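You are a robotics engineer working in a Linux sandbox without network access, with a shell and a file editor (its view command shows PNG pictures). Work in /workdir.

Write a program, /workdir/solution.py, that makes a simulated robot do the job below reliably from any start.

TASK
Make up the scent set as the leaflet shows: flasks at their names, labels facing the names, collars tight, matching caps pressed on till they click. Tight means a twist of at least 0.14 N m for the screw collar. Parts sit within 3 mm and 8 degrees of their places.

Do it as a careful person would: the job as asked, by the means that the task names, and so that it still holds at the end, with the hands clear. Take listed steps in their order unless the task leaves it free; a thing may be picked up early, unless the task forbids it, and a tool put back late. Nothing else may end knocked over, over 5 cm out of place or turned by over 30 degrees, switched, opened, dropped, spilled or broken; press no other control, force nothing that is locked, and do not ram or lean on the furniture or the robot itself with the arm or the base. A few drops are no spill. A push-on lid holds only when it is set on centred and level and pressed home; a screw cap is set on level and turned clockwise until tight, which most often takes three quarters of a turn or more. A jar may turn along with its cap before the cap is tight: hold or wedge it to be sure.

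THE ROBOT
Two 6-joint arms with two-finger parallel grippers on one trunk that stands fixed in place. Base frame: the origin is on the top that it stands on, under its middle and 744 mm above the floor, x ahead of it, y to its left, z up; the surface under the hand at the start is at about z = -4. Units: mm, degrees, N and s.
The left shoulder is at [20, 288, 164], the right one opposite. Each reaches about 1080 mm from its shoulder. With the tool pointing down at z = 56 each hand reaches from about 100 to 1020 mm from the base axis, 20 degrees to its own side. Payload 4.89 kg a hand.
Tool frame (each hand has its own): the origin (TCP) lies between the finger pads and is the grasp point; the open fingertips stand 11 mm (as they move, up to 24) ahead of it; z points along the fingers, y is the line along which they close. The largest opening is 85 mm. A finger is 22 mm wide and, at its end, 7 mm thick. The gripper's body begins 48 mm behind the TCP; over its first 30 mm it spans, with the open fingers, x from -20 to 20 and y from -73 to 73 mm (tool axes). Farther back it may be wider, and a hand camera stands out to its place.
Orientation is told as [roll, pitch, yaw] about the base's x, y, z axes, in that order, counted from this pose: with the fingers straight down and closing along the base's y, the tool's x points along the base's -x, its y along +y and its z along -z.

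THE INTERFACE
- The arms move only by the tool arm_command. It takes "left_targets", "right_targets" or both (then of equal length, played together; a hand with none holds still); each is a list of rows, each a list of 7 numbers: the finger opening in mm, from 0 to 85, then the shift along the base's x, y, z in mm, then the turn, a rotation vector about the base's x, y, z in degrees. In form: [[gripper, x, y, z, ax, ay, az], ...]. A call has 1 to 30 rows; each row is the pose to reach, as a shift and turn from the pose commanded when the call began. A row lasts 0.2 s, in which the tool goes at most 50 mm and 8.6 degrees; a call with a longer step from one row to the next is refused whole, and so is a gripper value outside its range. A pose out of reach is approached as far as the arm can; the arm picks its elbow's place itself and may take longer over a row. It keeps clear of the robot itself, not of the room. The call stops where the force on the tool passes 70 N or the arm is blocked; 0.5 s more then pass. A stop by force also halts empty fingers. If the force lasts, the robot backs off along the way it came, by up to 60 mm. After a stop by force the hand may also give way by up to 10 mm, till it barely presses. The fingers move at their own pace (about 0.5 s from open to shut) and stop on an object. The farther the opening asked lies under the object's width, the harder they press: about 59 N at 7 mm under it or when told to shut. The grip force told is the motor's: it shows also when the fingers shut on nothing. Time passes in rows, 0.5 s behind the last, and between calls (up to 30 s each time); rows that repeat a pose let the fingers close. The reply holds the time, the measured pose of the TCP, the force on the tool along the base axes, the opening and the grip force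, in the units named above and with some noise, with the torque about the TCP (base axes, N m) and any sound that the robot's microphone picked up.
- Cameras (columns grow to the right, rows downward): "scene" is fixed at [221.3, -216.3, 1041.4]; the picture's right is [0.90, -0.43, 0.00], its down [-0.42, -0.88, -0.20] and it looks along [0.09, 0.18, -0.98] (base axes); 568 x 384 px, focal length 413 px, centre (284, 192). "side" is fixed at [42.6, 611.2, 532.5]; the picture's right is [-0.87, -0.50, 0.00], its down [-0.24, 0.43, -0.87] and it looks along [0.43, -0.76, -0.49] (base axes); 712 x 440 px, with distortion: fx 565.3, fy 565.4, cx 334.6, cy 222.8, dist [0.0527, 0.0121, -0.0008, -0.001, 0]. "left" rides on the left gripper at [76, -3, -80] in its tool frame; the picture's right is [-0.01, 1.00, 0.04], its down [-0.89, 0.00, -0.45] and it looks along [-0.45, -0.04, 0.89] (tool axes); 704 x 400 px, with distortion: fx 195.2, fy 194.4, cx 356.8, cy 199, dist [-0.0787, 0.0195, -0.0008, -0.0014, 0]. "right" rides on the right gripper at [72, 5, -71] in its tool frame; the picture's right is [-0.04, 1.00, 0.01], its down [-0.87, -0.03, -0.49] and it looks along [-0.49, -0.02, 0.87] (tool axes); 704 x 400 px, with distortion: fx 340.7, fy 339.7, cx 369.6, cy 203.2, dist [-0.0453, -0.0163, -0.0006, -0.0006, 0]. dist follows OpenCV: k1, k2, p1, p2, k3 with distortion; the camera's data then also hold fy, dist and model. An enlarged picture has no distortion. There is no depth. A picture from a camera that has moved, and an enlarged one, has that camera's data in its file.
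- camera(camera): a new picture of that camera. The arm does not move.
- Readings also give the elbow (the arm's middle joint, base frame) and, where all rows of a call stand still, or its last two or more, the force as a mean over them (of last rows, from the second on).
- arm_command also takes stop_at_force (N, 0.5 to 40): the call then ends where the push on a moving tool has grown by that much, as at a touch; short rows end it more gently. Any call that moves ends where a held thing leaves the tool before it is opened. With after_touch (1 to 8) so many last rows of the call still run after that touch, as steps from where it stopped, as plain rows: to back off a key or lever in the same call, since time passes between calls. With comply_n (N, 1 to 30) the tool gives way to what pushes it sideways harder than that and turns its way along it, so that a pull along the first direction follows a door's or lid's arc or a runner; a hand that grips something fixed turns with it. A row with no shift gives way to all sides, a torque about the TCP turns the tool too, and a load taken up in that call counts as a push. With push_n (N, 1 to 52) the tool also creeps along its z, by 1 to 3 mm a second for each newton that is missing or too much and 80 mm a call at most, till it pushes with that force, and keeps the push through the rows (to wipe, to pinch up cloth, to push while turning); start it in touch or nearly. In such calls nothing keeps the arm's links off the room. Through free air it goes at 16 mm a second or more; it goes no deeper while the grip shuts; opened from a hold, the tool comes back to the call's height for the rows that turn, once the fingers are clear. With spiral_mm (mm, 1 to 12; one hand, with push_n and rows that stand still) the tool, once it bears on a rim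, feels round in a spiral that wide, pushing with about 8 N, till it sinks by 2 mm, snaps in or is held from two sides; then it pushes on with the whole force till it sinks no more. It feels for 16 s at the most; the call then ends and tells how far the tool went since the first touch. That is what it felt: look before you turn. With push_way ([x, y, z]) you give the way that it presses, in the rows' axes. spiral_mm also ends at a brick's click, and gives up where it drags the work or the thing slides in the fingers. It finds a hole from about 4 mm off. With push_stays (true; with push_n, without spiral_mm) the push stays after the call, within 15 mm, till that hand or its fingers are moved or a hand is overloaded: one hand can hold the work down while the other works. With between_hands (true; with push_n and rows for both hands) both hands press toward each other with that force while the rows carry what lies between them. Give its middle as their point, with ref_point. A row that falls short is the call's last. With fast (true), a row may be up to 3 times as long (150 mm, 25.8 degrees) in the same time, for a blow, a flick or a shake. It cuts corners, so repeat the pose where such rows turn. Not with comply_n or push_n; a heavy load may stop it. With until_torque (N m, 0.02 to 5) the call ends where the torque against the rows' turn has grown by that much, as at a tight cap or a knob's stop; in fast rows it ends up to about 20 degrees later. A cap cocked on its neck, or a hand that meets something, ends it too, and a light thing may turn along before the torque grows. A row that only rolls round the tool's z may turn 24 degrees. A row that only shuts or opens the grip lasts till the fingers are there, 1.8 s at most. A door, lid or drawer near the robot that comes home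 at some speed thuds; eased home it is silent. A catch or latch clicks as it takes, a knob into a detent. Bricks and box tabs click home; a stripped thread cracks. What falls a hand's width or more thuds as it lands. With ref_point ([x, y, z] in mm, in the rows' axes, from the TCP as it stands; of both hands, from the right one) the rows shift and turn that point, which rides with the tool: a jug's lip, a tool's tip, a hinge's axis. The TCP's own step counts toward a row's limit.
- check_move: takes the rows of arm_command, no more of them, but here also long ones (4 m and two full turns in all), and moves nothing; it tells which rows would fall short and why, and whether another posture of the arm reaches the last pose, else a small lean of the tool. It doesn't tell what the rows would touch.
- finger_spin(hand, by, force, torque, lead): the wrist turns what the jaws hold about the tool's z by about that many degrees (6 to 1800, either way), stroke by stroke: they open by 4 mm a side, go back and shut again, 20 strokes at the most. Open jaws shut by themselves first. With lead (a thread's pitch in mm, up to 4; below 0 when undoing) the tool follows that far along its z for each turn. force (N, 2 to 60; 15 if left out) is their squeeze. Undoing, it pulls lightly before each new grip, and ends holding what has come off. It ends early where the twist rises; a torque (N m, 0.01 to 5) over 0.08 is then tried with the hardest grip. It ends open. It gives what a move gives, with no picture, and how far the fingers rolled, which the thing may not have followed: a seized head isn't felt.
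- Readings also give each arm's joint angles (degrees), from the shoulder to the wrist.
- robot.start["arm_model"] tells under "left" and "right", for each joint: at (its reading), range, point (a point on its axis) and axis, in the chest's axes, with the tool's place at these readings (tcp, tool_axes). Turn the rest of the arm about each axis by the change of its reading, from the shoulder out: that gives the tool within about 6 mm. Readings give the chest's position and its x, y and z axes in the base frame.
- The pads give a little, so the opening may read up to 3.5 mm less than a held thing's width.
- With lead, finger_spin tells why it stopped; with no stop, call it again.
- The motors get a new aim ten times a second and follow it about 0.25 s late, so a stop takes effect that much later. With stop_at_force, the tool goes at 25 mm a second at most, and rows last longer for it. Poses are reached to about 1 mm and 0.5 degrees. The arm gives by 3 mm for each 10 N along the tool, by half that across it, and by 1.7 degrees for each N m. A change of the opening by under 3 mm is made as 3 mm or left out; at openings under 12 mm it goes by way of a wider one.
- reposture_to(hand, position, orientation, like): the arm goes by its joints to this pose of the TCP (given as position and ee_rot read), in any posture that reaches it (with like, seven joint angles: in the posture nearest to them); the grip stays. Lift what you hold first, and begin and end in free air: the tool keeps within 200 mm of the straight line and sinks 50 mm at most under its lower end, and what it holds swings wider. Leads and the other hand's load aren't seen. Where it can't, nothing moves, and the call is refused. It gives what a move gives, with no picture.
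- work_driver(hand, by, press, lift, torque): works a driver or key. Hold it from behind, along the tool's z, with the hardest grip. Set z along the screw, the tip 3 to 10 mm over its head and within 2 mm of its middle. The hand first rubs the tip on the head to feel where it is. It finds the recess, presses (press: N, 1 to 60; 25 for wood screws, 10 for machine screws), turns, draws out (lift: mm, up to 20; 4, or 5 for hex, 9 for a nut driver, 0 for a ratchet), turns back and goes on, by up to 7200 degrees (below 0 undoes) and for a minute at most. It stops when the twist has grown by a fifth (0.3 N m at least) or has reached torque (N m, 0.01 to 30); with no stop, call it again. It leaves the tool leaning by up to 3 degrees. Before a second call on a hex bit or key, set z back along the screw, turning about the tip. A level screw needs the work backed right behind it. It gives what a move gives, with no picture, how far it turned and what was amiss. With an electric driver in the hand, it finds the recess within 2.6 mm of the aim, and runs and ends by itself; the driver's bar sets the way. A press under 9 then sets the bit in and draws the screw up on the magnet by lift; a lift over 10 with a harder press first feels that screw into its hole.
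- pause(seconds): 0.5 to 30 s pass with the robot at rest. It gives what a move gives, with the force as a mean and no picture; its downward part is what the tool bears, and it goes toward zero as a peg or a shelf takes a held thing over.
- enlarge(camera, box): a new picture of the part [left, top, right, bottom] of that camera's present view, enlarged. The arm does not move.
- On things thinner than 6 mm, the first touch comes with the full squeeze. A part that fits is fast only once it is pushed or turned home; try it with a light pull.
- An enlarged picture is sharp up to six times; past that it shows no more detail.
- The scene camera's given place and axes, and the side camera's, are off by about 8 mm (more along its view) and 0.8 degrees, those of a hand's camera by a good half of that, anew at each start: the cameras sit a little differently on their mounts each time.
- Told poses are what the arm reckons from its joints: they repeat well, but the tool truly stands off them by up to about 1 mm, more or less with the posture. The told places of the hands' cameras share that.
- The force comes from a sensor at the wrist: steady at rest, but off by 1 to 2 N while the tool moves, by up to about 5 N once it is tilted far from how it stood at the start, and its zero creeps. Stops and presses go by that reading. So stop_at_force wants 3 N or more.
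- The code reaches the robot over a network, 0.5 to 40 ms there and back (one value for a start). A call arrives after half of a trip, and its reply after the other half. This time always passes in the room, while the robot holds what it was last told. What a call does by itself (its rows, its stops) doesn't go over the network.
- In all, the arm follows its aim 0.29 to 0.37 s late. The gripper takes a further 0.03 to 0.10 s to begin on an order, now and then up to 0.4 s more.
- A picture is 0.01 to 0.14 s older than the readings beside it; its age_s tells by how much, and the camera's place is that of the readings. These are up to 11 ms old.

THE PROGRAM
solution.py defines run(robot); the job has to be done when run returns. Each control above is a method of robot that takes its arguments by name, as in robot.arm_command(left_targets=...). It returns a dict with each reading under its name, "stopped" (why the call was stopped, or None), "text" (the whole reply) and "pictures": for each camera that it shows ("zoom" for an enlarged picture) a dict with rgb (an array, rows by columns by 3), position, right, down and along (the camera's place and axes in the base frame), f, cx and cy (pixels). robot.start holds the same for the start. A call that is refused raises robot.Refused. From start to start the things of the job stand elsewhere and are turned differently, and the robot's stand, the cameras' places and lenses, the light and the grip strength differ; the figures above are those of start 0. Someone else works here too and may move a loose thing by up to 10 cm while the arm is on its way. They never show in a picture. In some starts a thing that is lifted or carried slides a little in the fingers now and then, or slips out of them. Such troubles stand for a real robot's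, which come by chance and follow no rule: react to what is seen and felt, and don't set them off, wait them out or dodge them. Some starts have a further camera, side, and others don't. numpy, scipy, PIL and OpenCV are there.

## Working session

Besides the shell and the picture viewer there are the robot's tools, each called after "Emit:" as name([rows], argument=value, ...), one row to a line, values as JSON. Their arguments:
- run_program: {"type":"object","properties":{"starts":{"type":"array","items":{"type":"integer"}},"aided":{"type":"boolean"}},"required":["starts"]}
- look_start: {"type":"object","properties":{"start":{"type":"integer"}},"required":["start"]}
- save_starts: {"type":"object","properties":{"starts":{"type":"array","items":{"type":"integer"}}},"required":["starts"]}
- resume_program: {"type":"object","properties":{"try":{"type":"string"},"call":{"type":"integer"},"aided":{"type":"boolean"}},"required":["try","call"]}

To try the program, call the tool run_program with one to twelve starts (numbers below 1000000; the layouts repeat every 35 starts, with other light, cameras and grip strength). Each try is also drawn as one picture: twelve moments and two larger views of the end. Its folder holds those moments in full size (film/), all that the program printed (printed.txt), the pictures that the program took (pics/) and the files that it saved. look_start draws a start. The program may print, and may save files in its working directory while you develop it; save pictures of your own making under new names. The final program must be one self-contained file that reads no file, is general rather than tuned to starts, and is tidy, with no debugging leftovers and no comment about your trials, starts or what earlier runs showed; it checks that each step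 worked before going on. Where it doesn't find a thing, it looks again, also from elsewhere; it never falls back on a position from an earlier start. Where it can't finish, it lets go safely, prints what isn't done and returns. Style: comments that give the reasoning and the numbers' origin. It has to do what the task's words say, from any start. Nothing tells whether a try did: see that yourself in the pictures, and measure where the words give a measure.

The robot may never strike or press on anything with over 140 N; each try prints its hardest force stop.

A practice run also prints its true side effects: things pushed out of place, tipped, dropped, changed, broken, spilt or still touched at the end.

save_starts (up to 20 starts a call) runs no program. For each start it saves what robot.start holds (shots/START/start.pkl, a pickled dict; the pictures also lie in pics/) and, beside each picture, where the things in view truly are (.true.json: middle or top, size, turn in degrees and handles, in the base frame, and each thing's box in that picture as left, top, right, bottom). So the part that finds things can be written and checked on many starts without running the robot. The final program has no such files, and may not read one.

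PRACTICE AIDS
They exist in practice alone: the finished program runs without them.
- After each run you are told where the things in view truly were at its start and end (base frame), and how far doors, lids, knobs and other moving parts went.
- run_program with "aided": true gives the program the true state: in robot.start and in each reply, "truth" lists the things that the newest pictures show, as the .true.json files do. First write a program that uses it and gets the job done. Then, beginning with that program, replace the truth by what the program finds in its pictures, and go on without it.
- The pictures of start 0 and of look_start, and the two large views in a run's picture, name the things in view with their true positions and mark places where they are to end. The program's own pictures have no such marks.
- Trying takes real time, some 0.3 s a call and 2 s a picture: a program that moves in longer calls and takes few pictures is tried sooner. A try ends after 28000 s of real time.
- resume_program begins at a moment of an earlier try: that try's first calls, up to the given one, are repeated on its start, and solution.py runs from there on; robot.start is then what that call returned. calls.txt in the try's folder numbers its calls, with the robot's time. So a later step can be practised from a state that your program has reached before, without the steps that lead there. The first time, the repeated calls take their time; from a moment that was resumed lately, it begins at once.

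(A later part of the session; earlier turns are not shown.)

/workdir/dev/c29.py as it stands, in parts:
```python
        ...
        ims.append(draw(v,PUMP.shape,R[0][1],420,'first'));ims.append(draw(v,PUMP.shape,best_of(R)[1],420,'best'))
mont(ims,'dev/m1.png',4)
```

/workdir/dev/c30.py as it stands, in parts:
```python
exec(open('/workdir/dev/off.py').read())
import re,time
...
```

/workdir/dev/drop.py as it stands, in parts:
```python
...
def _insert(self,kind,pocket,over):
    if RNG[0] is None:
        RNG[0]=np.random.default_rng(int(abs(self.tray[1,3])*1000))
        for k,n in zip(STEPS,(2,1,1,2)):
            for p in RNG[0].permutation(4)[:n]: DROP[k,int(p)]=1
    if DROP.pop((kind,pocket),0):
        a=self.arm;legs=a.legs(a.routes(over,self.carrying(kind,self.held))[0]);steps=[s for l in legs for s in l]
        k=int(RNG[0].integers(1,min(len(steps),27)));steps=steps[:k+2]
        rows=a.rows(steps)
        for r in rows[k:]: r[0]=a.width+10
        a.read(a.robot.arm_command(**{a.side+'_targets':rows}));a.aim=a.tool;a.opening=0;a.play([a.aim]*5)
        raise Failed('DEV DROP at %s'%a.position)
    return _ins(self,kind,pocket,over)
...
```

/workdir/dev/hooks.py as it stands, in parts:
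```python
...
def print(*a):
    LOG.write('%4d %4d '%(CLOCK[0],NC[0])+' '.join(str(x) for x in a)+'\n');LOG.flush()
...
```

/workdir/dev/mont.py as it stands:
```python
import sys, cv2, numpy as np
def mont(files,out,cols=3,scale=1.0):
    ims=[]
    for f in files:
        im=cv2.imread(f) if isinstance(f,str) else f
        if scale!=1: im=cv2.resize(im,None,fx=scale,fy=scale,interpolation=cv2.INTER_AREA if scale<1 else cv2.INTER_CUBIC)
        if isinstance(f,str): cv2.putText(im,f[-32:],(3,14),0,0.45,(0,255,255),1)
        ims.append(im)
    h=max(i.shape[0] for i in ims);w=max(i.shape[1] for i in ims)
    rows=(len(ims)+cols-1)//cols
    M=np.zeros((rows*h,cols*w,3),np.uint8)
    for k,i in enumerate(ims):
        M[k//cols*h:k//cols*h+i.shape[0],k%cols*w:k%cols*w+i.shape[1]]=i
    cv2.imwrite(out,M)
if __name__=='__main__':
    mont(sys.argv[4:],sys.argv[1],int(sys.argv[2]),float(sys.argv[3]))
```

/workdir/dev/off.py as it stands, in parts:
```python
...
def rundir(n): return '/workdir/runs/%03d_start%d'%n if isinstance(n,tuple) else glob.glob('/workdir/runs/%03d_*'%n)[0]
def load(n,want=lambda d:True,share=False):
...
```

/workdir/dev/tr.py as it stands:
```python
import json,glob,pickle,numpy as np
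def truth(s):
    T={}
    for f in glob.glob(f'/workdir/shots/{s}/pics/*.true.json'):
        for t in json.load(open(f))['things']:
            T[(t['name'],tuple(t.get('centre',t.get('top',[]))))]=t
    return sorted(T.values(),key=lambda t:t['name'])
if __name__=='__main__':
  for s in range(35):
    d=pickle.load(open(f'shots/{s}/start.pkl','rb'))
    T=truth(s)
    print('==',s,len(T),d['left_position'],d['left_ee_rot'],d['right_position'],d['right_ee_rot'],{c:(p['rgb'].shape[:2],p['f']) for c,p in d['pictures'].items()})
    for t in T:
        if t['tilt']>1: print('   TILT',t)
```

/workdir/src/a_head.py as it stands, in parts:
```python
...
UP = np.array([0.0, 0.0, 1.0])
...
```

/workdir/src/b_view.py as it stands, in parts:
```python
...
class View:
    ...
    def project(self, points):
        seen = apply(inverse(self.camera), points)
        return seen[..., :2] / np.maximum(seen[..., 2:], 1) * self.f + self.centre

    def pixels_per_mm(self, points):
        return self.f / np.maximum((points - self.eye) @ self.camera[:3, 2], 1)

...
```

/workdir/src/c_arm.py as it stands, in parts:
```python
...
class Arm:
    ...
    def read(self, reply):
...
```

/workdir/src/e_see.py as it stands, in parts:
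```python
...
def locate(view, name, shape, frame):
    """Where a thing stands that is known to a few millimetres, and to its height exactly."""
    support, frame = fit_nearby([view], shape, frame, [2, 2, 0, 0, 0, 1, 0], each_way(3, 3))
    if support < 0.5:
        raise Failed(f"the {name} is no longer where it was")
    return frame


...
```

Emit:
run_program(starts=[104,105,106,108,109,113,115,118,120,124,125,129], aided=true)

```text
start 104: the simulator could not run this start; take another

start 105: the program ran to its end; ended at 2934 s after 2552 calls; force stops 0; side effects: none; picture: runs/029_start105/film.png
truly, at the start (base frame, mm): rose flask middle [338.0, 209.0, 41.0], turned -140.0 degrees; spray pump middle [454.0, 157.0, 51.0], turned -91.0 degrees; violet flask middle [276.0, 59.0, 41.0], turned -111.0 degrees; spray pump middle [453.0, 108.0, 51.0], turned -129.0 degrees; lime flask middle [357.0, 57.0, 41.0], turned -56.0 degrees; spray pump middle [452.0, 59.0, 51.0], turned -113.0 degrees; amber flask middle [184.0, 140.0, 30.0], turned 101.0 degrees; spray pump middle [451.0, 11.0, 51.0], turned -91.0 degrees; screw collar middle [263.0, -321.0, 17.0], turned -91.0 degrees; pink flask cap middle [438.0, -334.0, 21.0], turned 105.0 degrees; screw collar middle [261.0, -385.0, 17.0], turned -91.0 degrees; purple flask cap middle [410.0, -386.0, 21.0], turned -123.0 degrees; screw collar middle [331.0, -323.0, 17.0], turned -91.0 degrees; green flask cap middle [351.0, -427.0, 21.0], turned -45.0 degrees; screw collar middle [423.0, -474.0, 17.0], turned -22.0 degrees; orange flask cap middle [474.0, -202.0, 21.0], turned 150.0 degrees
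truly, at the end (base frame, mm): rose flask middle [298.0, -37.0, 50.0], turned -92.0 degrees; spray pump middle [294.0, -170.0, 69.0], turned 178.0 degrees; violet flask middle [297.0, -103.0, 50.0], turned -91.0 degrees; spray pump middle [298.0, -37.0, 69.0], turned -166.0 degrees; lime flask middle [295.0, -170.0, 50.0], turned -92.0 degrees; spray pump middle [296.0, -104.0, 69.0], turned -129.0 degrees; amber flask middle [293.0, -236.0, 50.0], turned -92.0 degrees; spray pump middle [294.0, -236.0, 69.0], turned -62.0 degrees; screw collar middle [295.0, -170.0, 85.0], turned -59.0 degrees; pink flask cap middle [298.0, -37.0, 105.0], turned -2.0 degrees; screw collar middle [297.0, -103.0, 85.0], turned -52.0 degrees; purple flask cap middle [297.0, -103.0, 105.0], turned -113.0 degrees; screw collar middle [293.0, -236.0, 85.0], turned 0.0 degrees; green flask cap middle [295.0, -170.0, 105.0], turned 15.0 degrees; screw collar middle [298.0, -37.0, 85.0], turned -152.0 degrees; orange flask cap middle [293.0, -236.0, 105.0], turned 160.0 degrees

start 106: the program ran to its end; ended at 3264 s after 3020 calls; force stops 0; side effects: none; picture: runs/029_start106/film.png
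truly, at the start (base frame, mm): rose flask middle [355.0, 376.0, 27.0], turned -82.0 degrees; spray pump middle [445.0, 292.0, 48.0], turned -91.0 degrees; violet flask middle [273.0, 196.0, 37.0], turned -111.0 degrees; spray pump middle [444.0, 244.0, 48.0], turned -91.0 degrees; lime flask middle [351.0, 194.0, 37.0], turned -56.0 degrees; spray pump middle [443.0, 197.0, 48.0], turned -62.0 degrees; amber flask middle [197.0, 353.0, 27.0], turned 82.0 degrees; spray pump middle [442.0, 150.0, 48.0], turned -91.0 degrees; screw collar middle [261.0, -172.0, 14.0], turned -91.0 degrees; pink flask cap middle [368.0, -318.0, 18.0], turned 72.0 degrees; screw collar middle [261.0, -262.0, 14.0], turned -141.0 degrees; purple flask cap middle [448.0, -174.0, 18.0], turned 20.0 degrees; screw collar middle [327.0, -174.0, 14.0], turned -91.0 degrees; green flask cap middle [370.0, -124.0, 18.0], turned -62.0 degrees; screw collar middle [326.0, -235.0, 14.0], turned -91.0 degrees; orange flask cap middle [353.0, -205.0, 18.0], turned -109.0 degrees
truly, at the end (base frame, mm): rose flask middle [294.0, 103.0, 47.0], turned -92.0 degrees; spray pump middle [294.0, 103.0, 65.0], turned -167.0 degrees; violet flask middle [293.0, 38.0, 47.0], turned -91.0 degrees; spray pump middle [334.0, -50.0, 14.0], turned -5.0 degrees; lime flask middle [292.0, -26.0, 47.0], turned -92.0 degrees; spray pump middle [292.0, 39.0, 65.0], turned -60.0 degrees; amber flask middle [290.0, -89.0, 47.0], turned -91.0 degrees; spray pump middle [291.0, -26.0, 65.0], turned -47.0 degrees; screw collar middle [293.0, 38.0, 80.0], turned -85.0 degrees; pink flask cap middle [333.0, -103.0, 17.0], turned 180.0 degrees; screw collar middle [294.0, 103.0, 80.0], turned -75.0 degrees; purple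 flask cap middle [293.0, 38.0, 100.0], turned -117.0 degrees; screw collar middle [328.0, -174.0, 14.0], turned -91.0 degrees; green flask cap middle [292.0, -26.0, 100.0], turned -17.0 degrees; screw collar middle [292.0, -26.0, 80.0], turned 116.0 degrees; orange flask cap middle [354.0, -205.0, 18.0], turned -110.0 degrees

start 108: the program ran to its end; ended at 2870 s after 2796 calls; force stops 0; side effects: none; picture: runs/029_start108/film.png
truly, at the start (base frame, mm): rose flask middle [301.0, 202.0, 44.0], turned 35.0 degrees; spray pump middle [449.0, 199.0, 55.0], turned -92.0 degrees; violet flask middle [267.0, 103.0, 44.0], turned -112.0 degrees; spray pump middle [447.0, 150.0, 55.0], turned 81.0 degrees; lime flask middle [349.0, 100.0, 44.0], turned -57.0 degrees; spray pump middle [445.0, 101.0, 55.0], turned -66.0 degrees; amber flask middle [249.0, 223.0, 44.0], turned 136.0 degrees; spray pump middle [443.0, 52.0, 55.0], turned -92.0 degrees; screw collar middle [247.0, -280.0, 21.0], turned -92.0 degrees; pink flask cap middle [434.0, -285.0, 25.0], turned 150.0 degrees; screw collar middle [291.0, -387.0, 21.0], turned 3.0 degrees; purple flask cap middle [321.0, -420.0, 25.0], turned -92.0 degrees; screw collar middle [398.0, -166.0, 21.0], turned -96.0 degrees; green flask cap middle [355.0, -499.0, 14.0], turned -56.0 degrees; screw collar middle [346.0, -241.0, 21.0], turned 131.0 degrees; orange flask cap middle [413.0, -374.0, 25.0], turned 64.0 degrees
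truly, at the end (base frame, mm): rose flask middle [287.0, 6.0, 54.0], turned -94.0 degrees; spray pump middle [285.0, -61.0, 73.0], turned -106.0 degrees; violet flask middle [285.0, -61.0, 54.0], turned -93.0 degrees; spray pump middle [405.0, 76.0, 45.0], turned 171.0 degrees; lime flask middle [282.0, -128.0, 54.0], turned -93.0 degrees; spray pump middle [287.0, 6.0, 73.0], turned -139.0 degrees; amber flask middle [279.0, -195.0, 54.0], turned -92.0 degrees; spray pump middle [282.0, -128.0, 73.0], turned -107.0 degrees; screw collar middle [287.0, 6.0, 89.0], turned -17.0 degrees; pink flask cap middle [287.0, 6.0, 110.0], turned 149.0 degrees; screw collar middle [346.0, -50.0, 21.0], turned 43.0 degrees; purple flask cap middle [285.0, -61.0, 110.0], turned -16.0 degrees; screw collar middle [285.0, -61.0, 89.0], turned 62.0 degrees; green flask cap middle [282.0, -128.0, 110.0], turned 94.0 degrees; screw collar middle [282.0, -128.0, 89.0], turned -91.0 degrees; orange flask cap middle [413.0, -374.0, 25.0], turned 64.0 degrees

start 109: the program ran to its end; ended at 2770 s after 2610 calls; force stops 0; side effects: none; picture: runs/029_start109/film.png
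truly, at the start (base frame, mm): rose flask middle [347.0, 304.0, 24.0], turned -23.0 degrees; spray pump middle [427.0, 200.0, 44.0], turned -89.0 degrees; violet flask middle [258.0, 98.0, 34.0], turned -109.0 degrees; spray pump middle [428.0, 152.0, 44.0], turned -89.0 degrees; lime flask middle [337.0, 99.0, 34.0], turned -54.0 degrees; spray pump middle [428.0, 105.0, 44.0], turned -89.0 degrees; amber flask middle [281.0, 215.0, 34.0], turned -82.0 degrees; spray pump middle [429.0, 58.0, 44.0], turned -89.0 degrees; screw collar middle [258.0, -271.0, 11.0], turned -89.0 degrees; pink flask cap middle [385.0, -268.0, 15.0], turned 140.0 degrees; screw collar middle [259.0, -333.0, 11.0], turned -89.0 degrees; purple flask cap middle [445.0, -161.0, 15.0], turned -6.0 degrees; screw collar middle [325.0, -270.0, 11.0], turned -89.0 degrees; green flask cap middle [399.0, -492.0, 5.0], turned 67.0 degrees; screw collar middle [326.0, -332.0, 11.0], turned -89.0 degrees; orange flask cap middle [396.0, -306.0, 15.0], turned 72.0 degrees
truly, at the end (base frame, mm): rose flask middle [419.0, 281.0, 12.0], turned 91.0 degrees; spray pump middle [364.0, -55.0, 11.0], turned 27.0 degrees; violet flask middle [283.0, -58.0, 44.0], turned -89.0 degrees; spray pump middle [283.0, -123.0, 61.0], turned 177.0 degrees; lime flask middle [283.0, -123.0, 44.0], turned -91.0 degrees; spray pump middle [283.0, -59.0, 61.0], turned -50.0 degrees; amber flask middle [284.0, -187.0, 44.0], turned -90.0 degrees; spray pump middle [283.0, -188.0, 62.0], turned -66.0 degrees; screw collar middle [283.0, -123.0, 77.0], turned -23.0 degrees; pink flask cap middle [385.0, -268.0, 15.0], turned 140.0 degrees; screw collar middle [283.0, -58.0, 77.0], turned 52.0 degrees; purple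 flask cap middle [283.0, -58.0, 97.0], turned 9.0 degrees; screw collar middle [284.0, -187.0, 77.0], turned 53.0 degrees; green flask cap middle [327.0, -164.0, 15.0], turned -99.0 degrees; screw collar middle [291.0, -153.0, 36.0], turned 68.0 degrees; orange flask cap middle [284.0, -187.0, 97.0], turned 114.0 degrees

start 113: the program ran to its end; ended at 2172 s after 1889 calls; force stops 0; side effects: none; picture: runs/029_start113/film.png
truly, at the start (base frame, mm): rose flask middle [317.0, 258.0, 39.0], turned -111.0 degrees; spray pump middle [396.0, 239.0, 50.0], turned -90.0 degrees; violet flask middle [220.0, 135.0, 39.0], turned -110.0 degrees; spray pump middle [397.0, 190.0, 50.0], turned -90.0 degrees; lime flask middle [302.0, 135.0, 39.0], turned -55.0 degrees; spray pump middle [397.0, 141.0, 50.0], turned -90.0 degrees; amber flask middle [236.0, 239.0, 39.0], turned 46.0 degrees; spray pump middle [397.0, 92.0, 50.0], turned -90.0 degrees; screw collar middle [217.0, -248.0, 15.0], turned -90.0 degrees; pink flask cap middle [316.0, -228.0, 20.0], turned 63.0 degrees; screw collar middle [218.0, -312.0, 15.0], turned -90.0 degrees; purple flask cap middle [273.0, -333.0, 20.0], turned -60.0 degrees; screw collar middle [437.0, -188.0, 15.0], turned 15.0 degrees; green flask cap middle [339.0, -311.0, 20.0], turned -166.0 degrees; screw collar middle [376.0, -392.0, 15.0], turned -170.0 degrees; orange flask cap middle [419.0, -254.0, 20.0], turned 72.0 degrees
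truly, at the end (base frame, mm): rose flask middle [244.0, 39.0, 49.0], turned -90.0 degrees; spray pump middle [245.0, -28.0, 68.0], turned -77.0 degrees; violet flask middle [245.0, -28.0, 49.0], turned -91.0 degrees; spray pump middle [245.0, -162.0, 68.0], turned -14.0 degrees; lime flask middle [245.0, -94.0, 49.0], turned -90.0 degrees; spray pump middle [244.0, 39.0, 68.0], turned -105.0 degrees; amber flask middle [245.0, -161.0, 49.0], turned -91.0 degrees; spray pump middle [245.0, -94.0, 68.0], turned -60.0 degrees; screw collar middle [245.0, -94.0, 84.0], turned 125.0 degrees; pink flask cap middle [244.0, 39.0, 104.0], turned 91.0 degrees; screw collar middle [245.0, -28.0, 84.0], turned 7.0 degrees; purple flask cap middle [245.0, -28.0, 104.0], turned 60.0 degrees; screw collar middle [245.0, -161.0, 84.0], turned 103.0 degrees; green flask cap middle [245.0, -94.0, 104.0], turned -121.0 degrees; screw collar middle [244.0, 39.0, 84.0], turned 48.0 degrees; orange flask cap middle [245.0, -161.0, 104.0], turned 28.0 degrees

start 115: the program ran to its end; ended at 2713 s after 2796 calls; force stops 0; side effects: none; picture: runs/029_start115/film.png
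truly, at the start (base frame, mm): rose flask middle [343.0, 240.0, 40.0], turned 131.0 degrees; spray pump middle [446.0, 218.0, 50.0], turned -74.0 degrees; violet flask middle [281.0, 88.0, 40.0], turned -108.0 degrees; spray pump middle [445.0, 144.0, 50.0], turned -176.0 degrees; lime flask middle [357.0, 90.0, 40.0], turned -53.0 degrees; spray pump middle [447.0, 98.0, 50.0], turned -88.0 degrees; amber flask middle [292.0, 172.0, 40.0], turned -73.0 degrees; spray pump middle [454.0, 25.0, 50.0], turned 125.0 degrees; screw collar middle [288.0, -272.0, 18.0], turned -88.0 degrees; pink flask cap middle [395.0, -245.0, 21.0], turned 144.0 degrees; screw collar middle [485.0, -216.0, 18.0], turned 63.0 degrees; purple flask cap middle [261.0, -359.0, 21.0], turned 148.0 degrees; screw collar middle [353.0, -270.0, 18.0], turned -88.0 degrees; green flask cap middle [456.0, -475.0, 11.0], turned 133.0 degrees; screw collar middle [447.0, -344.0, 18.0], turned 46.0 degrees; orange flask cap middle [364.0, -397.0, 21.0], turned 33.0 degrees
truly, at the end (base frame, mm): rose flask middle [307.0, -1.0, 49.0], turned -89.0 degrees; spray pump middle [307.0, -2.0, 67.0], turned -179.0 degrees; violet flask middle [309.0, -64.0, 49.0], turned -88.0 degrees; spray pump middle [483.0, 115.0, 18.0], turned -15.0 degrees; lime flask middle [311.0, -128.0, 49.0], turned -88.0 degrees; spray pump middle [311.0, -128.0, 67.0], turned -76.0 degrees; amber flask middle [313.0, -190.0, 49.0], turned -88.0 degrees; spray pump middle [309.0, -64.0, 67.0], turned 141.0 degrees; screw collar middle [309.0, -64.0, 82.0], turned -178.0 degrees; pink flask cap middle [307.0, -1.0, 101.0], turned -171.0 degrees; screw collar middle [485.0, -216.0, 18.0], turned 63.0 degrees; purple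 flask cap middle [309.0, -64.0, 101.0], turned 121.0 degrees; screw collar middle [311.0, -128.0, 82.0], turned 95.0 degrees; green flask cap middle [311.0, -128.0, 101.0], turned -120.0 degrees; screw collar middle [307.0, -1.0, 82.0], turned -88.0 degrees; orange flask cap middle [364.0, -397.0, 21.0], turned 33.0 degrees

start 118: the program ran to its end; ended at 2715 s after 4740 calls; force stops 0; side effects: none; picture: runs/029_start118/film.png
truly, at the start (base frame, mm): rose flask middle [351.0, 340.0, 35.0], turned 110.0 degrees; spray pump middle [435.0, 299.0, 46.0], turned -87.0 degrees; violet flask middle [275.0, 288.0, 35.0], turned -47.0 degrees; spray pump middle [438.0, 251.0, 46.0], turned 107.0 degrees; lime flask middle [347.0, 193.0, 35.0], turned -52.0 degrees; spray pump middle [441.0, 203.0, 46.0], turned -87.0 degrees; amber flask middle [229.0, 314.0, 35.0], turned -115.0 degrees; spray pump middle [443.0, 155.0, 46.0], turned -113.0 degrees; screw collar middle [284.0, -187.0, 12.0], turned -87.0 degrees; pink flask cap middle [448.0, -308.0, 16.0], turned 178.0 degrees; screw collar middle [246.0, -279.0, 12.0], turned 8.0 degrees; purple flask cap middle [422.0, -56.0, 16.0], turned -111.0 degrees; screw collar middle [351.0, -184.0, 12.0], turned -87.0 degrees; green flask cap middle [461.0, -187.0, 16.0], turned -74.0 degrees; screw collar middle [355.0, -246.0, 12.0], turned -87.0 degrees; orange flask cap middle [437.0, -256.0, 16.0], turned 90.0 degrees
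truly, at the end (base frame, mm): rose flask middle [54.0, 296.0, 8.0], turned 154.0 degrees; spray pump middle [364.0, 69.0, 12.0], turned -10.0 degrees; violet flask middle [300.0, 29.0, 45.0], turned -87.0 degrees; spray pump middle [304.0, -36.0, 63.0], turned 90.0 degrees; lime flask middle [304.0, -36.0, 45.0], turned -87.0 degrees; spray pump middle [300.0, 29.0, 63.0], turned -99.0 degrees; amber flask middle [307.0, -101.0, 45.0], turned -87.0 degrees; spray pump middle [443.0, 155.0, 46.0], turned -113.0 degrees; screw collar middle [284.0, -187.0, 12.0], turned -87.0 degrees; pink flask cap middle [448.0, -308.0, 16.0], turned 178.0 degrees; screw collar middle [300.0, 29.0, 79.0], turned 39.0 degrees; purple flask cap middle [300.0, 29.0, 99.0], turned -126.0 degrees; screw collar middle [351.0, -184.0, 12.0], turned -87.0 degrees; green flask cap middle [304.0, -36.0, 99.0], turned -59.0 degrees; screw collar middle [304.0, -36.0, 79.0], turned -15.0 degrees; orange flask cap middle [437.0, -256.0, 16.0], turned 90.0 degrees

start 120: the program ran to its end; ended at 2090 s after 1822 calls; force stops 0; side effects: none; picture: runs/029_start120/film.png
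truly, at the start (base frame, mm): rose flask middle [278.0, 269.0, 38.0], turned -160.0 degrees; spray pump middle [456.0, 220.0, 48.0], turned -95.0 degrees; violet flask middle [282.0, 137.0, 38.0], turned -115.0 degrees; spray pump middle [452.0, 174.0, 48.0], turned 139.0 degrees; lime flask middle [358.0, 131.0, 38.0], turned -60.0 degrees; spray pump middle [448.0, 128.0, 48.0], turned 29.0 degrees; amber flask middle [378.0, 257.0, 38.0], turned 109.0 degrees; spray pump middle [444.0, 82.0, 48.0], turned 27.0 degrees; screw collar middle [247.0, -222.0, 16.0], turned -95.0 degrees; pink flask cap middle [382.0, -275.0, 20.0], turned 148.0 degrees; screw collar middle [277.0, -355.0, 16.0], turned 104.0 degrees; purple flask cap middle [408.0, -310.0, 20.0], turned 106.0 degrees; screw collar middle [311.0, -227.0, 16.0], turned -95.0 degrees; green flask cap middle [335.0, -428.0, 9.0], turned 48.0 degrees; screw collar middle [306.0, -287.0, 16.0], turned -95.0 degrees; orange flask cap middle [414.0, -142.0, 20.0], turned 8.0 degrees
truly, at the end (base frame, mm): rose flask middle [299.0, 46.0, 47.0], turned -96.0 degrees; spray pump middle [279.0, -142.0, 65.0], turned -81.0 degrees; violet flask middle [292.0, -17.0, 47.0], turned -96.0 degrees; spray pump middle [292.0, -17.0, 65.0], turned 169.0 degrees; lime flask middle [285.0, -79.0, 47.0], turned -97.0 degrees; spray pump middle [299.0, 46.0, 65.0], turned 8.0 degrees; amber flask middle [278.0, -142.0, 47.0], turned -96.0 degrees; spray pump middle [284.0, -79.0, 65.0], turned 55.0 degrees; screw collar middle [292.0, -17.0, 80.0], turned -41.0 degrees; pink flask cap middle [299.0, 46.0, 99.0], turned -106.0 degrees; screw collar middle [299.0, 46.0, 80.0], turned -74.0 degrees; purple flask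 cap middle [292.0, -17.0, 99.0], turned 68.0 degrees; screw collar middle [278.0, -142.0, 80.0], turned 29.0 degrees; green flask cap middle [285.0, -79.0, 99.0], turned 174.0 degrees; screw collar middle [285.0, -79.0, 80.0], turned 30.0 degrees; orange flask cap middle [278.0, -142.0, 99.0], turned 23.0 degrees

start 124: the program ran to its end; ended at 1602 s after 1418 calls; force stops 0; side effects: none; picture: runs/029_start124/film.png
truly, at the start (base frame, mm): rose flask middle [282.0, 316.0, 43.0], turned 9.0 degrees; spray pump middle [431.0, 301.0, 54.0], turned -26.0 degrees; violet flask middle [258.0, 190.0, 43.0], turned -107.0 degrees; spray pump middle [433.0, 252.0, 54.0], turned -87.0 degrees; lime flask middle [340.0, 193.0, 43.0], turned -52.0 degrees; spray pump middle [435.0, 203.0, 54.0], turned 143.0 degrees; amber flask middle [208.0, 299.0, 43.0], turned 112.0 degrees; spray pump middle [437.0, 153.0, 54.0], turned -172.0 degrees; screw collar middle [270.0, -194.0, 20.0], turned -87.0 degrees; pink flask cap middle [444.0, -85.0, 24.0], turned 2.0 degrees; screw collar middle [392.0, -278.0, 20.0], turned -142.0 degrees; purple flask cap middle [262.0, -329.0, 24.0], turned 50.0 degrees; screw collar middle [339.0, -191.0, 20.0], turned -87.0 degrees; green flask cap middle [435.0, -360.0, 24.0], turned -177.0 degrees; screw collar middle [342.0, -254.0, 20.0], turned -87.0 degrees; orange flask cap middle [400.0, -188.0, 24.0], turned 10.0 degrees
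truly, at the end (base frame, mm): rose flask middle [287.0, 95.0, 53.0], turned -87.0 degrees; spray pump middle [290.0, 28.0, 72.0], turned 2.0 degrees; violet flask middle [290.0, 28.0, 53.0], turned -87.0 degrees; spray pump middle [295.0, -106.0, 72.0], turned -86.0 degrees; lime flask middle [391.0, 231.0, 26.0], turned -57.0 degrees; spray pump middle [287.0, 95.0, 72.0], turned 144.0 degrees; amber flask middle [295.0, -106.0, 53.0], turned -88.0 degrees; spray pump middle [437.0, 154.0, 54.0], turned -172.0 degrees; screw collar middle [290.0, 28.0, 88.0], turned -115.0 degrees; pink flask cap middle [287.0, 95.0, 109.0], turned 32.0 degrees; screw collar middle [287.0, 95.0, 88.0], turned -93.0 degrees; purple flask cap middle [290.0, 28.0, 109.0], turned 69.0 degrees; screw collar middle [339.0, -190.0, 20.0], turned -87.0 degrees; green flask cap middle [435.0, -360.0, 24.0], turned -177.0 degrees; screw collar middle [295.0, -106.0, 88.0], turned -54.0 degrees; orange flask cap middle [295.0, -106.0, 109.0], turned 25.0 degrees

start 125: the program ran to its end; ended at 3013 s after 2576 calls; force stops 0; side effects: none; picture: runs/029_start125/film.png
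truly, at the start (base frame, mm): rose flask middle [325.0, 291.0, 39.0], turned 177.0 degrees; spray pump middle [404.0, 275.0, 49.0], turned -3.0 degrees; violet flask middle [239.0, 162.0, 39.0], turned -106.0 degrees; spray pump middle [407.0, 227.0, 49.0], turned -66.0 degrees; lime flask middle [318.0, 168.0, 39.0], turned -51.0 degrees; spray pump middle [411.0, 179.0, 49.0], turned 177.0 degrees; amber flask middle [226.0, 288.0, 39.0], turned -133.0 degrees; spray pump middle [414.0, 131.0, 49.0], turned 46.0 degrees; screw collar middle [262.0, -212.0, 16.0], turned -86.0 degrees; pink flask cap middle [326.0, -334.0, 20.0], turned -124.0 degrees; screw collar middle [266.0, -274.0, 16.0], turned -86.0 degrees; purple flask cap middle [382.0, -242.0, 20.0], turned 44.0 degrees; screw collar middle [407.0, -306.0, 16.0], turned -53.0 degrees; green flask cap middle [393.0, -364.0, 20.0], turned -165.0 degrees; screw collar middle [396.0, -93.0, 16.0], turned 166.0 degrees; orange flask cap middle [426.0, -194.0, 20.0], turned 143.0 degrees
truly, at the end (base frame, mm): rose flask middle [269.0, 70.0, 48.0], turned -87.0 degrees; spray pump middle [268.0, 70.0, 67.0], turned -79.0 degrees; violet flask middle [274.0, 5.0, 48.0], turned -86.0 degrees; spray pump middle [283.0, -125.0, 67.0], turned 19.0 degrees; lime flask middle [279.0, -60.0, 48.0], turned -86.0 degrees; spray pump middle [275.0, 5.0, 67.0], turned -162.0 degrees; amber flask middle [284.0, -125.0, 48.0], turned -86.0 degrees; spray pump middle [279.0, -60.0, 67.0], turned 80.0 degrees; screw collar middle [284.0, -125.0, 82.0], turned 157.0 degrees; pink flask cap middle [269.0, 70.0, 102.0], turned -36.0 degrees; screw collar middle [269.0, 70.0, 82.0], turned 77.0 degrees; purple flask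 cap middle [274.0, 5.0, 102.0], turned 89.0 degrees; screw collar middle [274.0, 5.0, 82.0], turned -176.0 degrees; green flask cap middle [279.0, -60.0, 102.0], turned -42.0 degrees; screw collar middle [279.0, -60.0, 82.0], turned -75.0 degrees; orange flask cap middle [284.0, -125.0, 102.0], turned -175.0 degrees

start 129: the program ran to its end; ended at 2318 s after 2177 calls; force stops 0; side effects: none; picture: runs/029_start129/film.png
truly, at the start (base frame, mm): rose flask middle [393.0, 207.0, 41.0], turned 23.0 degrees; spray pump middle [470.0, 182.0, 52.0], turned -94.0 degrees; violet flask middle [295.0, 95.0, 41.0], turned -114.0 degrees; spray pump middle [467.0, 135.0, 52.0], turned -94.0 degrees; lime flask middle [373.0, 90.0, 41.0], turned -59.0 degrees; spray pump middle [464.0, 88.0, 52.0], turned -132.0 degrees; amber flask middle [258.0, 196.0, 41.0], turned -119.0 degrees; spray pump middle [461.0, 41.0, 52.0], turned 125.0 degrees; screw collar middle [266.0, -270.0, 19.0], turned -94.0 degrees; pink flask cap middle [333.0, -369.0, 23.0], turned 79.0 degrees; screw collar middle [488.0, -191.0, 19.0], turned -138.0 degrees; purple flask cap middle [321.0, -407.0, 23.0], turned -100.0 degrees; screw collar middle [370.0, -231.0, 19.0], turned 120.0 degrees; green flask cap middle [408.0, -480.0, 12.0], turned -49.0 degrees; screw collar middle [405.0, -305.0, 19.0], turned 143.0 degrees; orange flask cap middle [442.0, -286.0, 23.0], turned 43.0 degrees
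truly, at the end (base frame, mm): rose flask middle [312.0, 2.0, 51.0], turned -95.0 degrees; spray pump middle [312.0, 2.0, 68.0], turned -168.0 degrees; violet flask middle [308.0, -62.0, 51.0], turned -94.0 degrees; spray pump middle [309.0, -62.0, 68.0], turned -67.0 degrees; lime flask middle [303.0, -125.0, 51.0], turned -94.0 degrees; spray pump middle [353.0, 36.0, 48.0], turned -40.0 degrees; amber flask middle [299.0, -189.0, 51.0], turned -94.0 degrees; spray pump middle [303.0, -125.0, 68.0], turned 155.0 degrees; screw collar middle [312.0, 2.0, 84.0], turned 155.0 degrees; pink flask cap middle [312.0, 2.0, 103.0], turned -58.0 degrees; screw collar middle [488.0, -191.0, 19.0], turned -138.0 degrees; purple flask cap middle [308.0, -62.0, 103.0], turned -40.0 degrees; screw collar middle [308.0, -62.0, 84.0], turned 42.0 degrees; green flask cap middle [303.0, -125.0, 103.0], turned 95.0 degrees; screw collar middle [303.0, -125.0, 84.0], turned 64.0 degrees; orange flask cap middle [443.0, -286.0, 23.0], turned 43.0 degrees
```

```bash
cd /workdir; for s in 106 108 109 115 118 124 129 105 113 120 125; do echo "== $s"; grep -E "^ *[0-9]+ +[0-9]+ [A-Za-z]|Error" runs/029_start$s/log.txt | grep -v "Not done\|VERDICT" | sed -E 's/^ *([0-9]+) +[0-9]+ /\1 /; s/the //g; s/  */ /g; s/on its way down to.*//; s/\.[0-9]//g; s/DEV DROP at/DROP/; s/is no longer where it was/gone/; s/hand can.t get at.*/cant/; s/arm finds no.*/nofind/' | cut -c1-70 | tr '\n' ';'; echo; done
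```

```text
== 106
143 violet flask: DROP [292 38 110];407 amber flask: DROP [333 -16 185];630 amber flask: left nofind;852 amber flask: left nofind;1177 amber pump: DROP [344 11 215];1339 amber pump: left nofind;1517 amber pump: left nofind;1678 amber pump: right nofind;1844 amber pump: left nofind;1991 amber pump: right nofind;2349 lime collar: DROP [297 -61 160];2661 rose cap: DROP [ 338 -150 163];2703 rose cap: right cant;2749 violet cap: DROP [ 403 -113 163];2985 rose cap: hand met something ;3042 rose cap: hand met something ;3092 rose cap: hand met something ;3144 rose cap: hand met something ;3197 rose cap: hand met something ;3252 rose cap: hand met something ;
== 108
215 lime flask: DROP [293 -90 192];374 lime flask: left nofind;419 amber flask: DROP [270 -78 192];682 lime flask: left nofind;1004 violet pump: DROP [387 120 224];1286 amber pump: left nofind;1426 amber pump: left nofind;1569 amber pump: right nofind;1715 amber pump: left nofind;1866 amber pump: right nofind;1916 rose collar: fingers, 0 mm apart, don't hold collar;2014 rose collar: DROP [287 6 172];2612 rose cap: DROP [ 434 -285 168];2706 violet cap: DROP [ 307 -290 171];
== 109
103 rose flask: DROP [332 237 182];163 rose flask: hand met something ;208 rose flask: hand met something ;252 rose flask: hand met something ;296 rose flask: hand met something ;340 rose flask: hand met something ;383 rose flask: hand met something ;536 amber flask: DROP [ 284 -188 108];750 amber flask: left nofind;965 amber flask: left nofind;1343 lime pump: DROP [346 19 211];1721 lime collar: DROP [ 282 -122 158];2179 lime cap: DROP [ 282 -122 161];2246 lime cap: hand met something ;2314 lime cap: hand met something ;2400 lime cap: hand met something ;2477 lime cap: hand met something ;2564 lime cap: hand met something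 ;2642 lime cap: hand met something ;2695 amber cap: DROP [ 334 -241 161];
== 115
154 violet flask: DROP [281 86 147];251 lime flask: DROP [ 310 -127 136];333 lime flask: left arm fell short of its aim;423 lime flask: hand met something ;487 lime flask: hand met something ;592 lime flask: hand met something ;971 amber pump: DROP [453 79 218];1129 amber pump: left nofind;1289 amber pump: left nofind;1443 amber pump: right nofind;1623 amber pump: left nofind;1782 amber pump: right nofind;2097 lime collar: DROP [ 358 -275 123];2357 violet cap: DROP [308 -64 165];2423 violet cap: hand met something ;2471 violet cap: hand met something ;2517 violet cap: hand met something ;2547 violet cap: right cant;2587 lime cap: DROP [ 456 -476 107];
== 118
118 rose flask: DROP [320 204 183];215 rose flask: left cant;414 amber flask: DROP [ 306 -101 109];625 amber flask: left nofind;669 rose flask: left cant;908 amber flask: left nofind;983 Looking about: right arm fell short of its aim;1061 rose flask: right cant;1280 amber flask: right nofind;1328 rose flask: left cant;1559 amber flask: left nofind;1725 rose flask: right arm fell short of its aim;1902 rose flask: right nofind;2116 amber flask: right nofind;2209 lime pump: DROP [376 150 212];
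== 124
106 rose flask: DROP [281 316 192];247 lime flask: DROP [323 116 192];305 lime flask: hand met something ;351 lime flask: hand met something ;397 lime flask: hand met something ;442 lime flask: hand met something ;490 lime flask: hand met something ;535 lime flask: hand met something ;792 amber pump: DROP [417 221 223];1430 violet cap: DROP [ 322 -265 168];1474 violet cap: fingers, 0 mm apart, don't hold cap;
== 129
113 rose flask: DROP [311 2 189];363 amber flask: DROP [274 41 189];523 rose pump: DROP [407 57 217];851 amber pump: left nofind;1017 amber pump: left nofind;1171 amber pump: right nofind;1337 amber pump: left nofind;1493 amber pump: right nofind;1973 rose cap: DROP [316 -67 167];2161 lime cap: DROP [ 371 -355 166];
== 105
217 lime flask: DROP [335 -19 189];428 amber flask: DROP [216 25 189];758 amber flask: left arm stopped in row 6 (left hand): held thing lef;864 amber flask: hand met something ;919 amber flask: left arm stopped in row 5 (left hand): held thing lef;972 amber flask: hand met something ;1306 amber pump: DROP [ 338 -173 220];1483 amber pump: left nofind;1665 amber pump: left nofind;1765 amber pump: hand met something ;2059 violet collar: DROP [ 345 -146 165];2551 rose cap: DROP [297 -36 171];2739 violet cap: DROP [ 410 -386 125];
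== 113
106 rose flask: DROP [244 39 114];218 rose flask: label is not seen to face name;366 lime flask: DROP [263 -18 187];672 violet pump: DROP [349 134 219];1285 lime collar: DROP [244 -94 167];1352 lime collar: hand met something ;1399 lime collar: hand met something ;1450 lime collar: hand met something ;1982 violet cap: DROP [ 335 -105 166];2108 amber cap: DROP [ 419 -253 124];
== 120
116 rose flask: DROP [284 194 185];225 rose flask: hand met something ;312 rose flask: hand met something ;591 amber flask: DROP [354 157 185];789 rose pump: DROP [417 112 213];1431 amber collar: DROP [ 278 -142 160];1521 amber collar: fingers, 0 mm apart, don't hold collar;1758 rose cap: DROP [ 382 -274 124];1800 rose cap: hand met something ;1894 violet cap: DROP [ 365 -199 164];
== 125
116 rose flask: DROP [311 239 186];303 violet flask: DROP [273 4 137];630 lime pump: DROP [280 -63 198];900 amber pump: left nofind;1079 amber pump: left nofind;1806 amber collar: DROP [ 277 -148 162];2042 amber collar: right nofind;2286 amber collar: right nofind;2541 amber collar: hand met something ;2761 rose cap: DROP [ 326 -334 124];2945 amber cap: DROP [ 427 -194 124];
```

```bash
cd /workdir && cat > dev/met.py <<'E'
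"""met.py run start:clock ... : the look before the grasp, with the planned hand drawn in the last wide view"""
exec(open('/workdir/dev/off.py').read())
import re
run=int(sys.argv[1]);ims=[]
for a in sys.argv[2:]:
    s,t=map(int,a.split(':'))
    for l in open(rundir((run,s))+'/log.txt'):
        if not l[:4].strip().isdigit():continue
        if int(l[:4])>t:break
        if m:=re.search(r'identify (\w+) (\w+) (\[.*?\]) \[(.*?)\] (.*)',l): I=m
        if m:=re.search(r'plan \[(.*?)\] (y\S+ l\S+ cost \S+ span \S+)',l): P=m
        if m:=re.search(r'> .*? (\[.*?\]) F (\[.*?\])',l): T=m
    print(a,I[1],I[3],I[5],'| plan',P[1],P[2],'| touch',T[1],T[2])
    ns=eval(I[3])
    for v in load((run,s),lambda d:d['n'] in ns[:2]):
        c=v.project(np.array(P[1].split(),float)-UP*15);k=300/(170*v.pixels_per_mm(np.array(P[1].split(),float)))
        im=cv2.warpAffine(v.raw[...,::-1],np.array([[-k,0,150+c[0]*k],[0,-k,130+c[1]*k]]),(300,260),flags=cv2.INTER_AREA)
        cv2.putText(im,'%s v%d'%(a,v.n),(2,12),0,.42,(0,255,255),1);ims.append(im)
mont(ims,'dev/m1.png',6)
E
python dev/met.py 29 106:2985 109:163 109:2246 115:423 115:2423 124:305 105:864 113:1352 120:225 120:1800 125:2541 105:1765 | sed 's/  */ /g'
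```

```text
106:2985 cap [769, 771] 0.79 [333.2 -89.1 16.5] h-0.0 t90.4 | plan 333.1 -121.0 27.5 y-90 l57 cost 11.2 span 26 | touch [333.3, -121.2, 74.6] [0.1, 0.9, -3.5]
109:163 flask [38, 40] 0.76 [450.2 270.2 13.9] h-110.4 t95.1 | plan 403.0 280.5 24.7 y-23 l36 cost 7.3 span 44 | touch [403.0, 280.1, 34.0] [0.6, 1.4, 3.3]
109:2246 cap [491, 493] 0.72 [ 326.5 -164.3 29.6] h0.4 t179.3 | plan 332.3 -166.2 35.2 y162 l30 cost 5.7 span 26 | touch [333.0, -166.2, 44.8] [1.8, 4.1, 1.1]
115:423 flask [98, 100] 0.74 [ 318.9 -231.6 47.5] h13.8 t120.6 | plan 326.5 -263.7 41.4 y-76 l15 cost 1.6 span 31 | touch [326.8, -264.0, 46.7] [-0.1, -0.3, 2.3]
115:2423 cap [635, 637] 0.86 [317.3 -93.7 31.9] h1.8 t0.3 | plan 317.3 -93.7 61.5 y74 l0 cost 6.5 span 25 | touch [317.8, -93.4, 92.6] [-0.3, 0.3, 0.4]
124:305 flask [69, 71] 0.74 [363.2 212.5 26.2] h122.5 t92.0 | plan 392.6 230.9 32.2 y-149 l57 cost 3.5 span 33 | touch [390.9, 229.6, 84.2] [-2.7, -0.7, 0.3]
105:864 flask [178, 180] 0.77 [271.9 86.2 21.6] h104.0 t88.5 | plan 324.2 98.9 29.5 y15 l57 cost 7.7 span 33 | touch [324.2, 98.5, 72.6] [-0.5, 2.0, 2.0]
113:1352 collar [251, 253] 0.73 [ 349.6 -229.2 16.6] h-136.8 t90.0 | plan 356.0 -236.1 31.8 y-47 l30 cost 8.3 span 25 | touch [355.8, -235.6, 49.2] [1.8, -1.7, 2.2]
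120:225 flask [46, 48] 0.80 [400.0 -74.7 21.0] h171.5 t89.4 | plan 407.4 -24.6 31.9 y81 l44 cost 3.7 span 31 | touch [407.2, -24.8, 40.0] [-0.1, -0.8, -1.5]
120:1800 cap [311, 313] 0.88 [ 382.8 -274.6 5.5] h-6.1 t0.2 | plan 382.8 -274.6 35.2 y30 l0 cost 2.6 span 26 | touch [383.3, -275.0, 50.2] [-0.7, 0.4, 1.7]
125:2541 collar [585, 587] 0.94 [ 274.8 -160.0 30.6] h4.3 t0.1 | plan 274.8 -160.0 57.2 y-68 l0 cost 9.2 span 25 | touch [275.3, -160.2, 92.6] [0.2, 1.2, 0.5]
105:1765 pump [423, 425] 0.77 [ 382.4 -177.4 15.1] h10.4 t90.1 | plan 397.8 -261.8 33.5 y100 l44 cost 3.2 span 12 | touch [398.3, -261.7, 36.1] [0.4, -0.6, -0.2]
```

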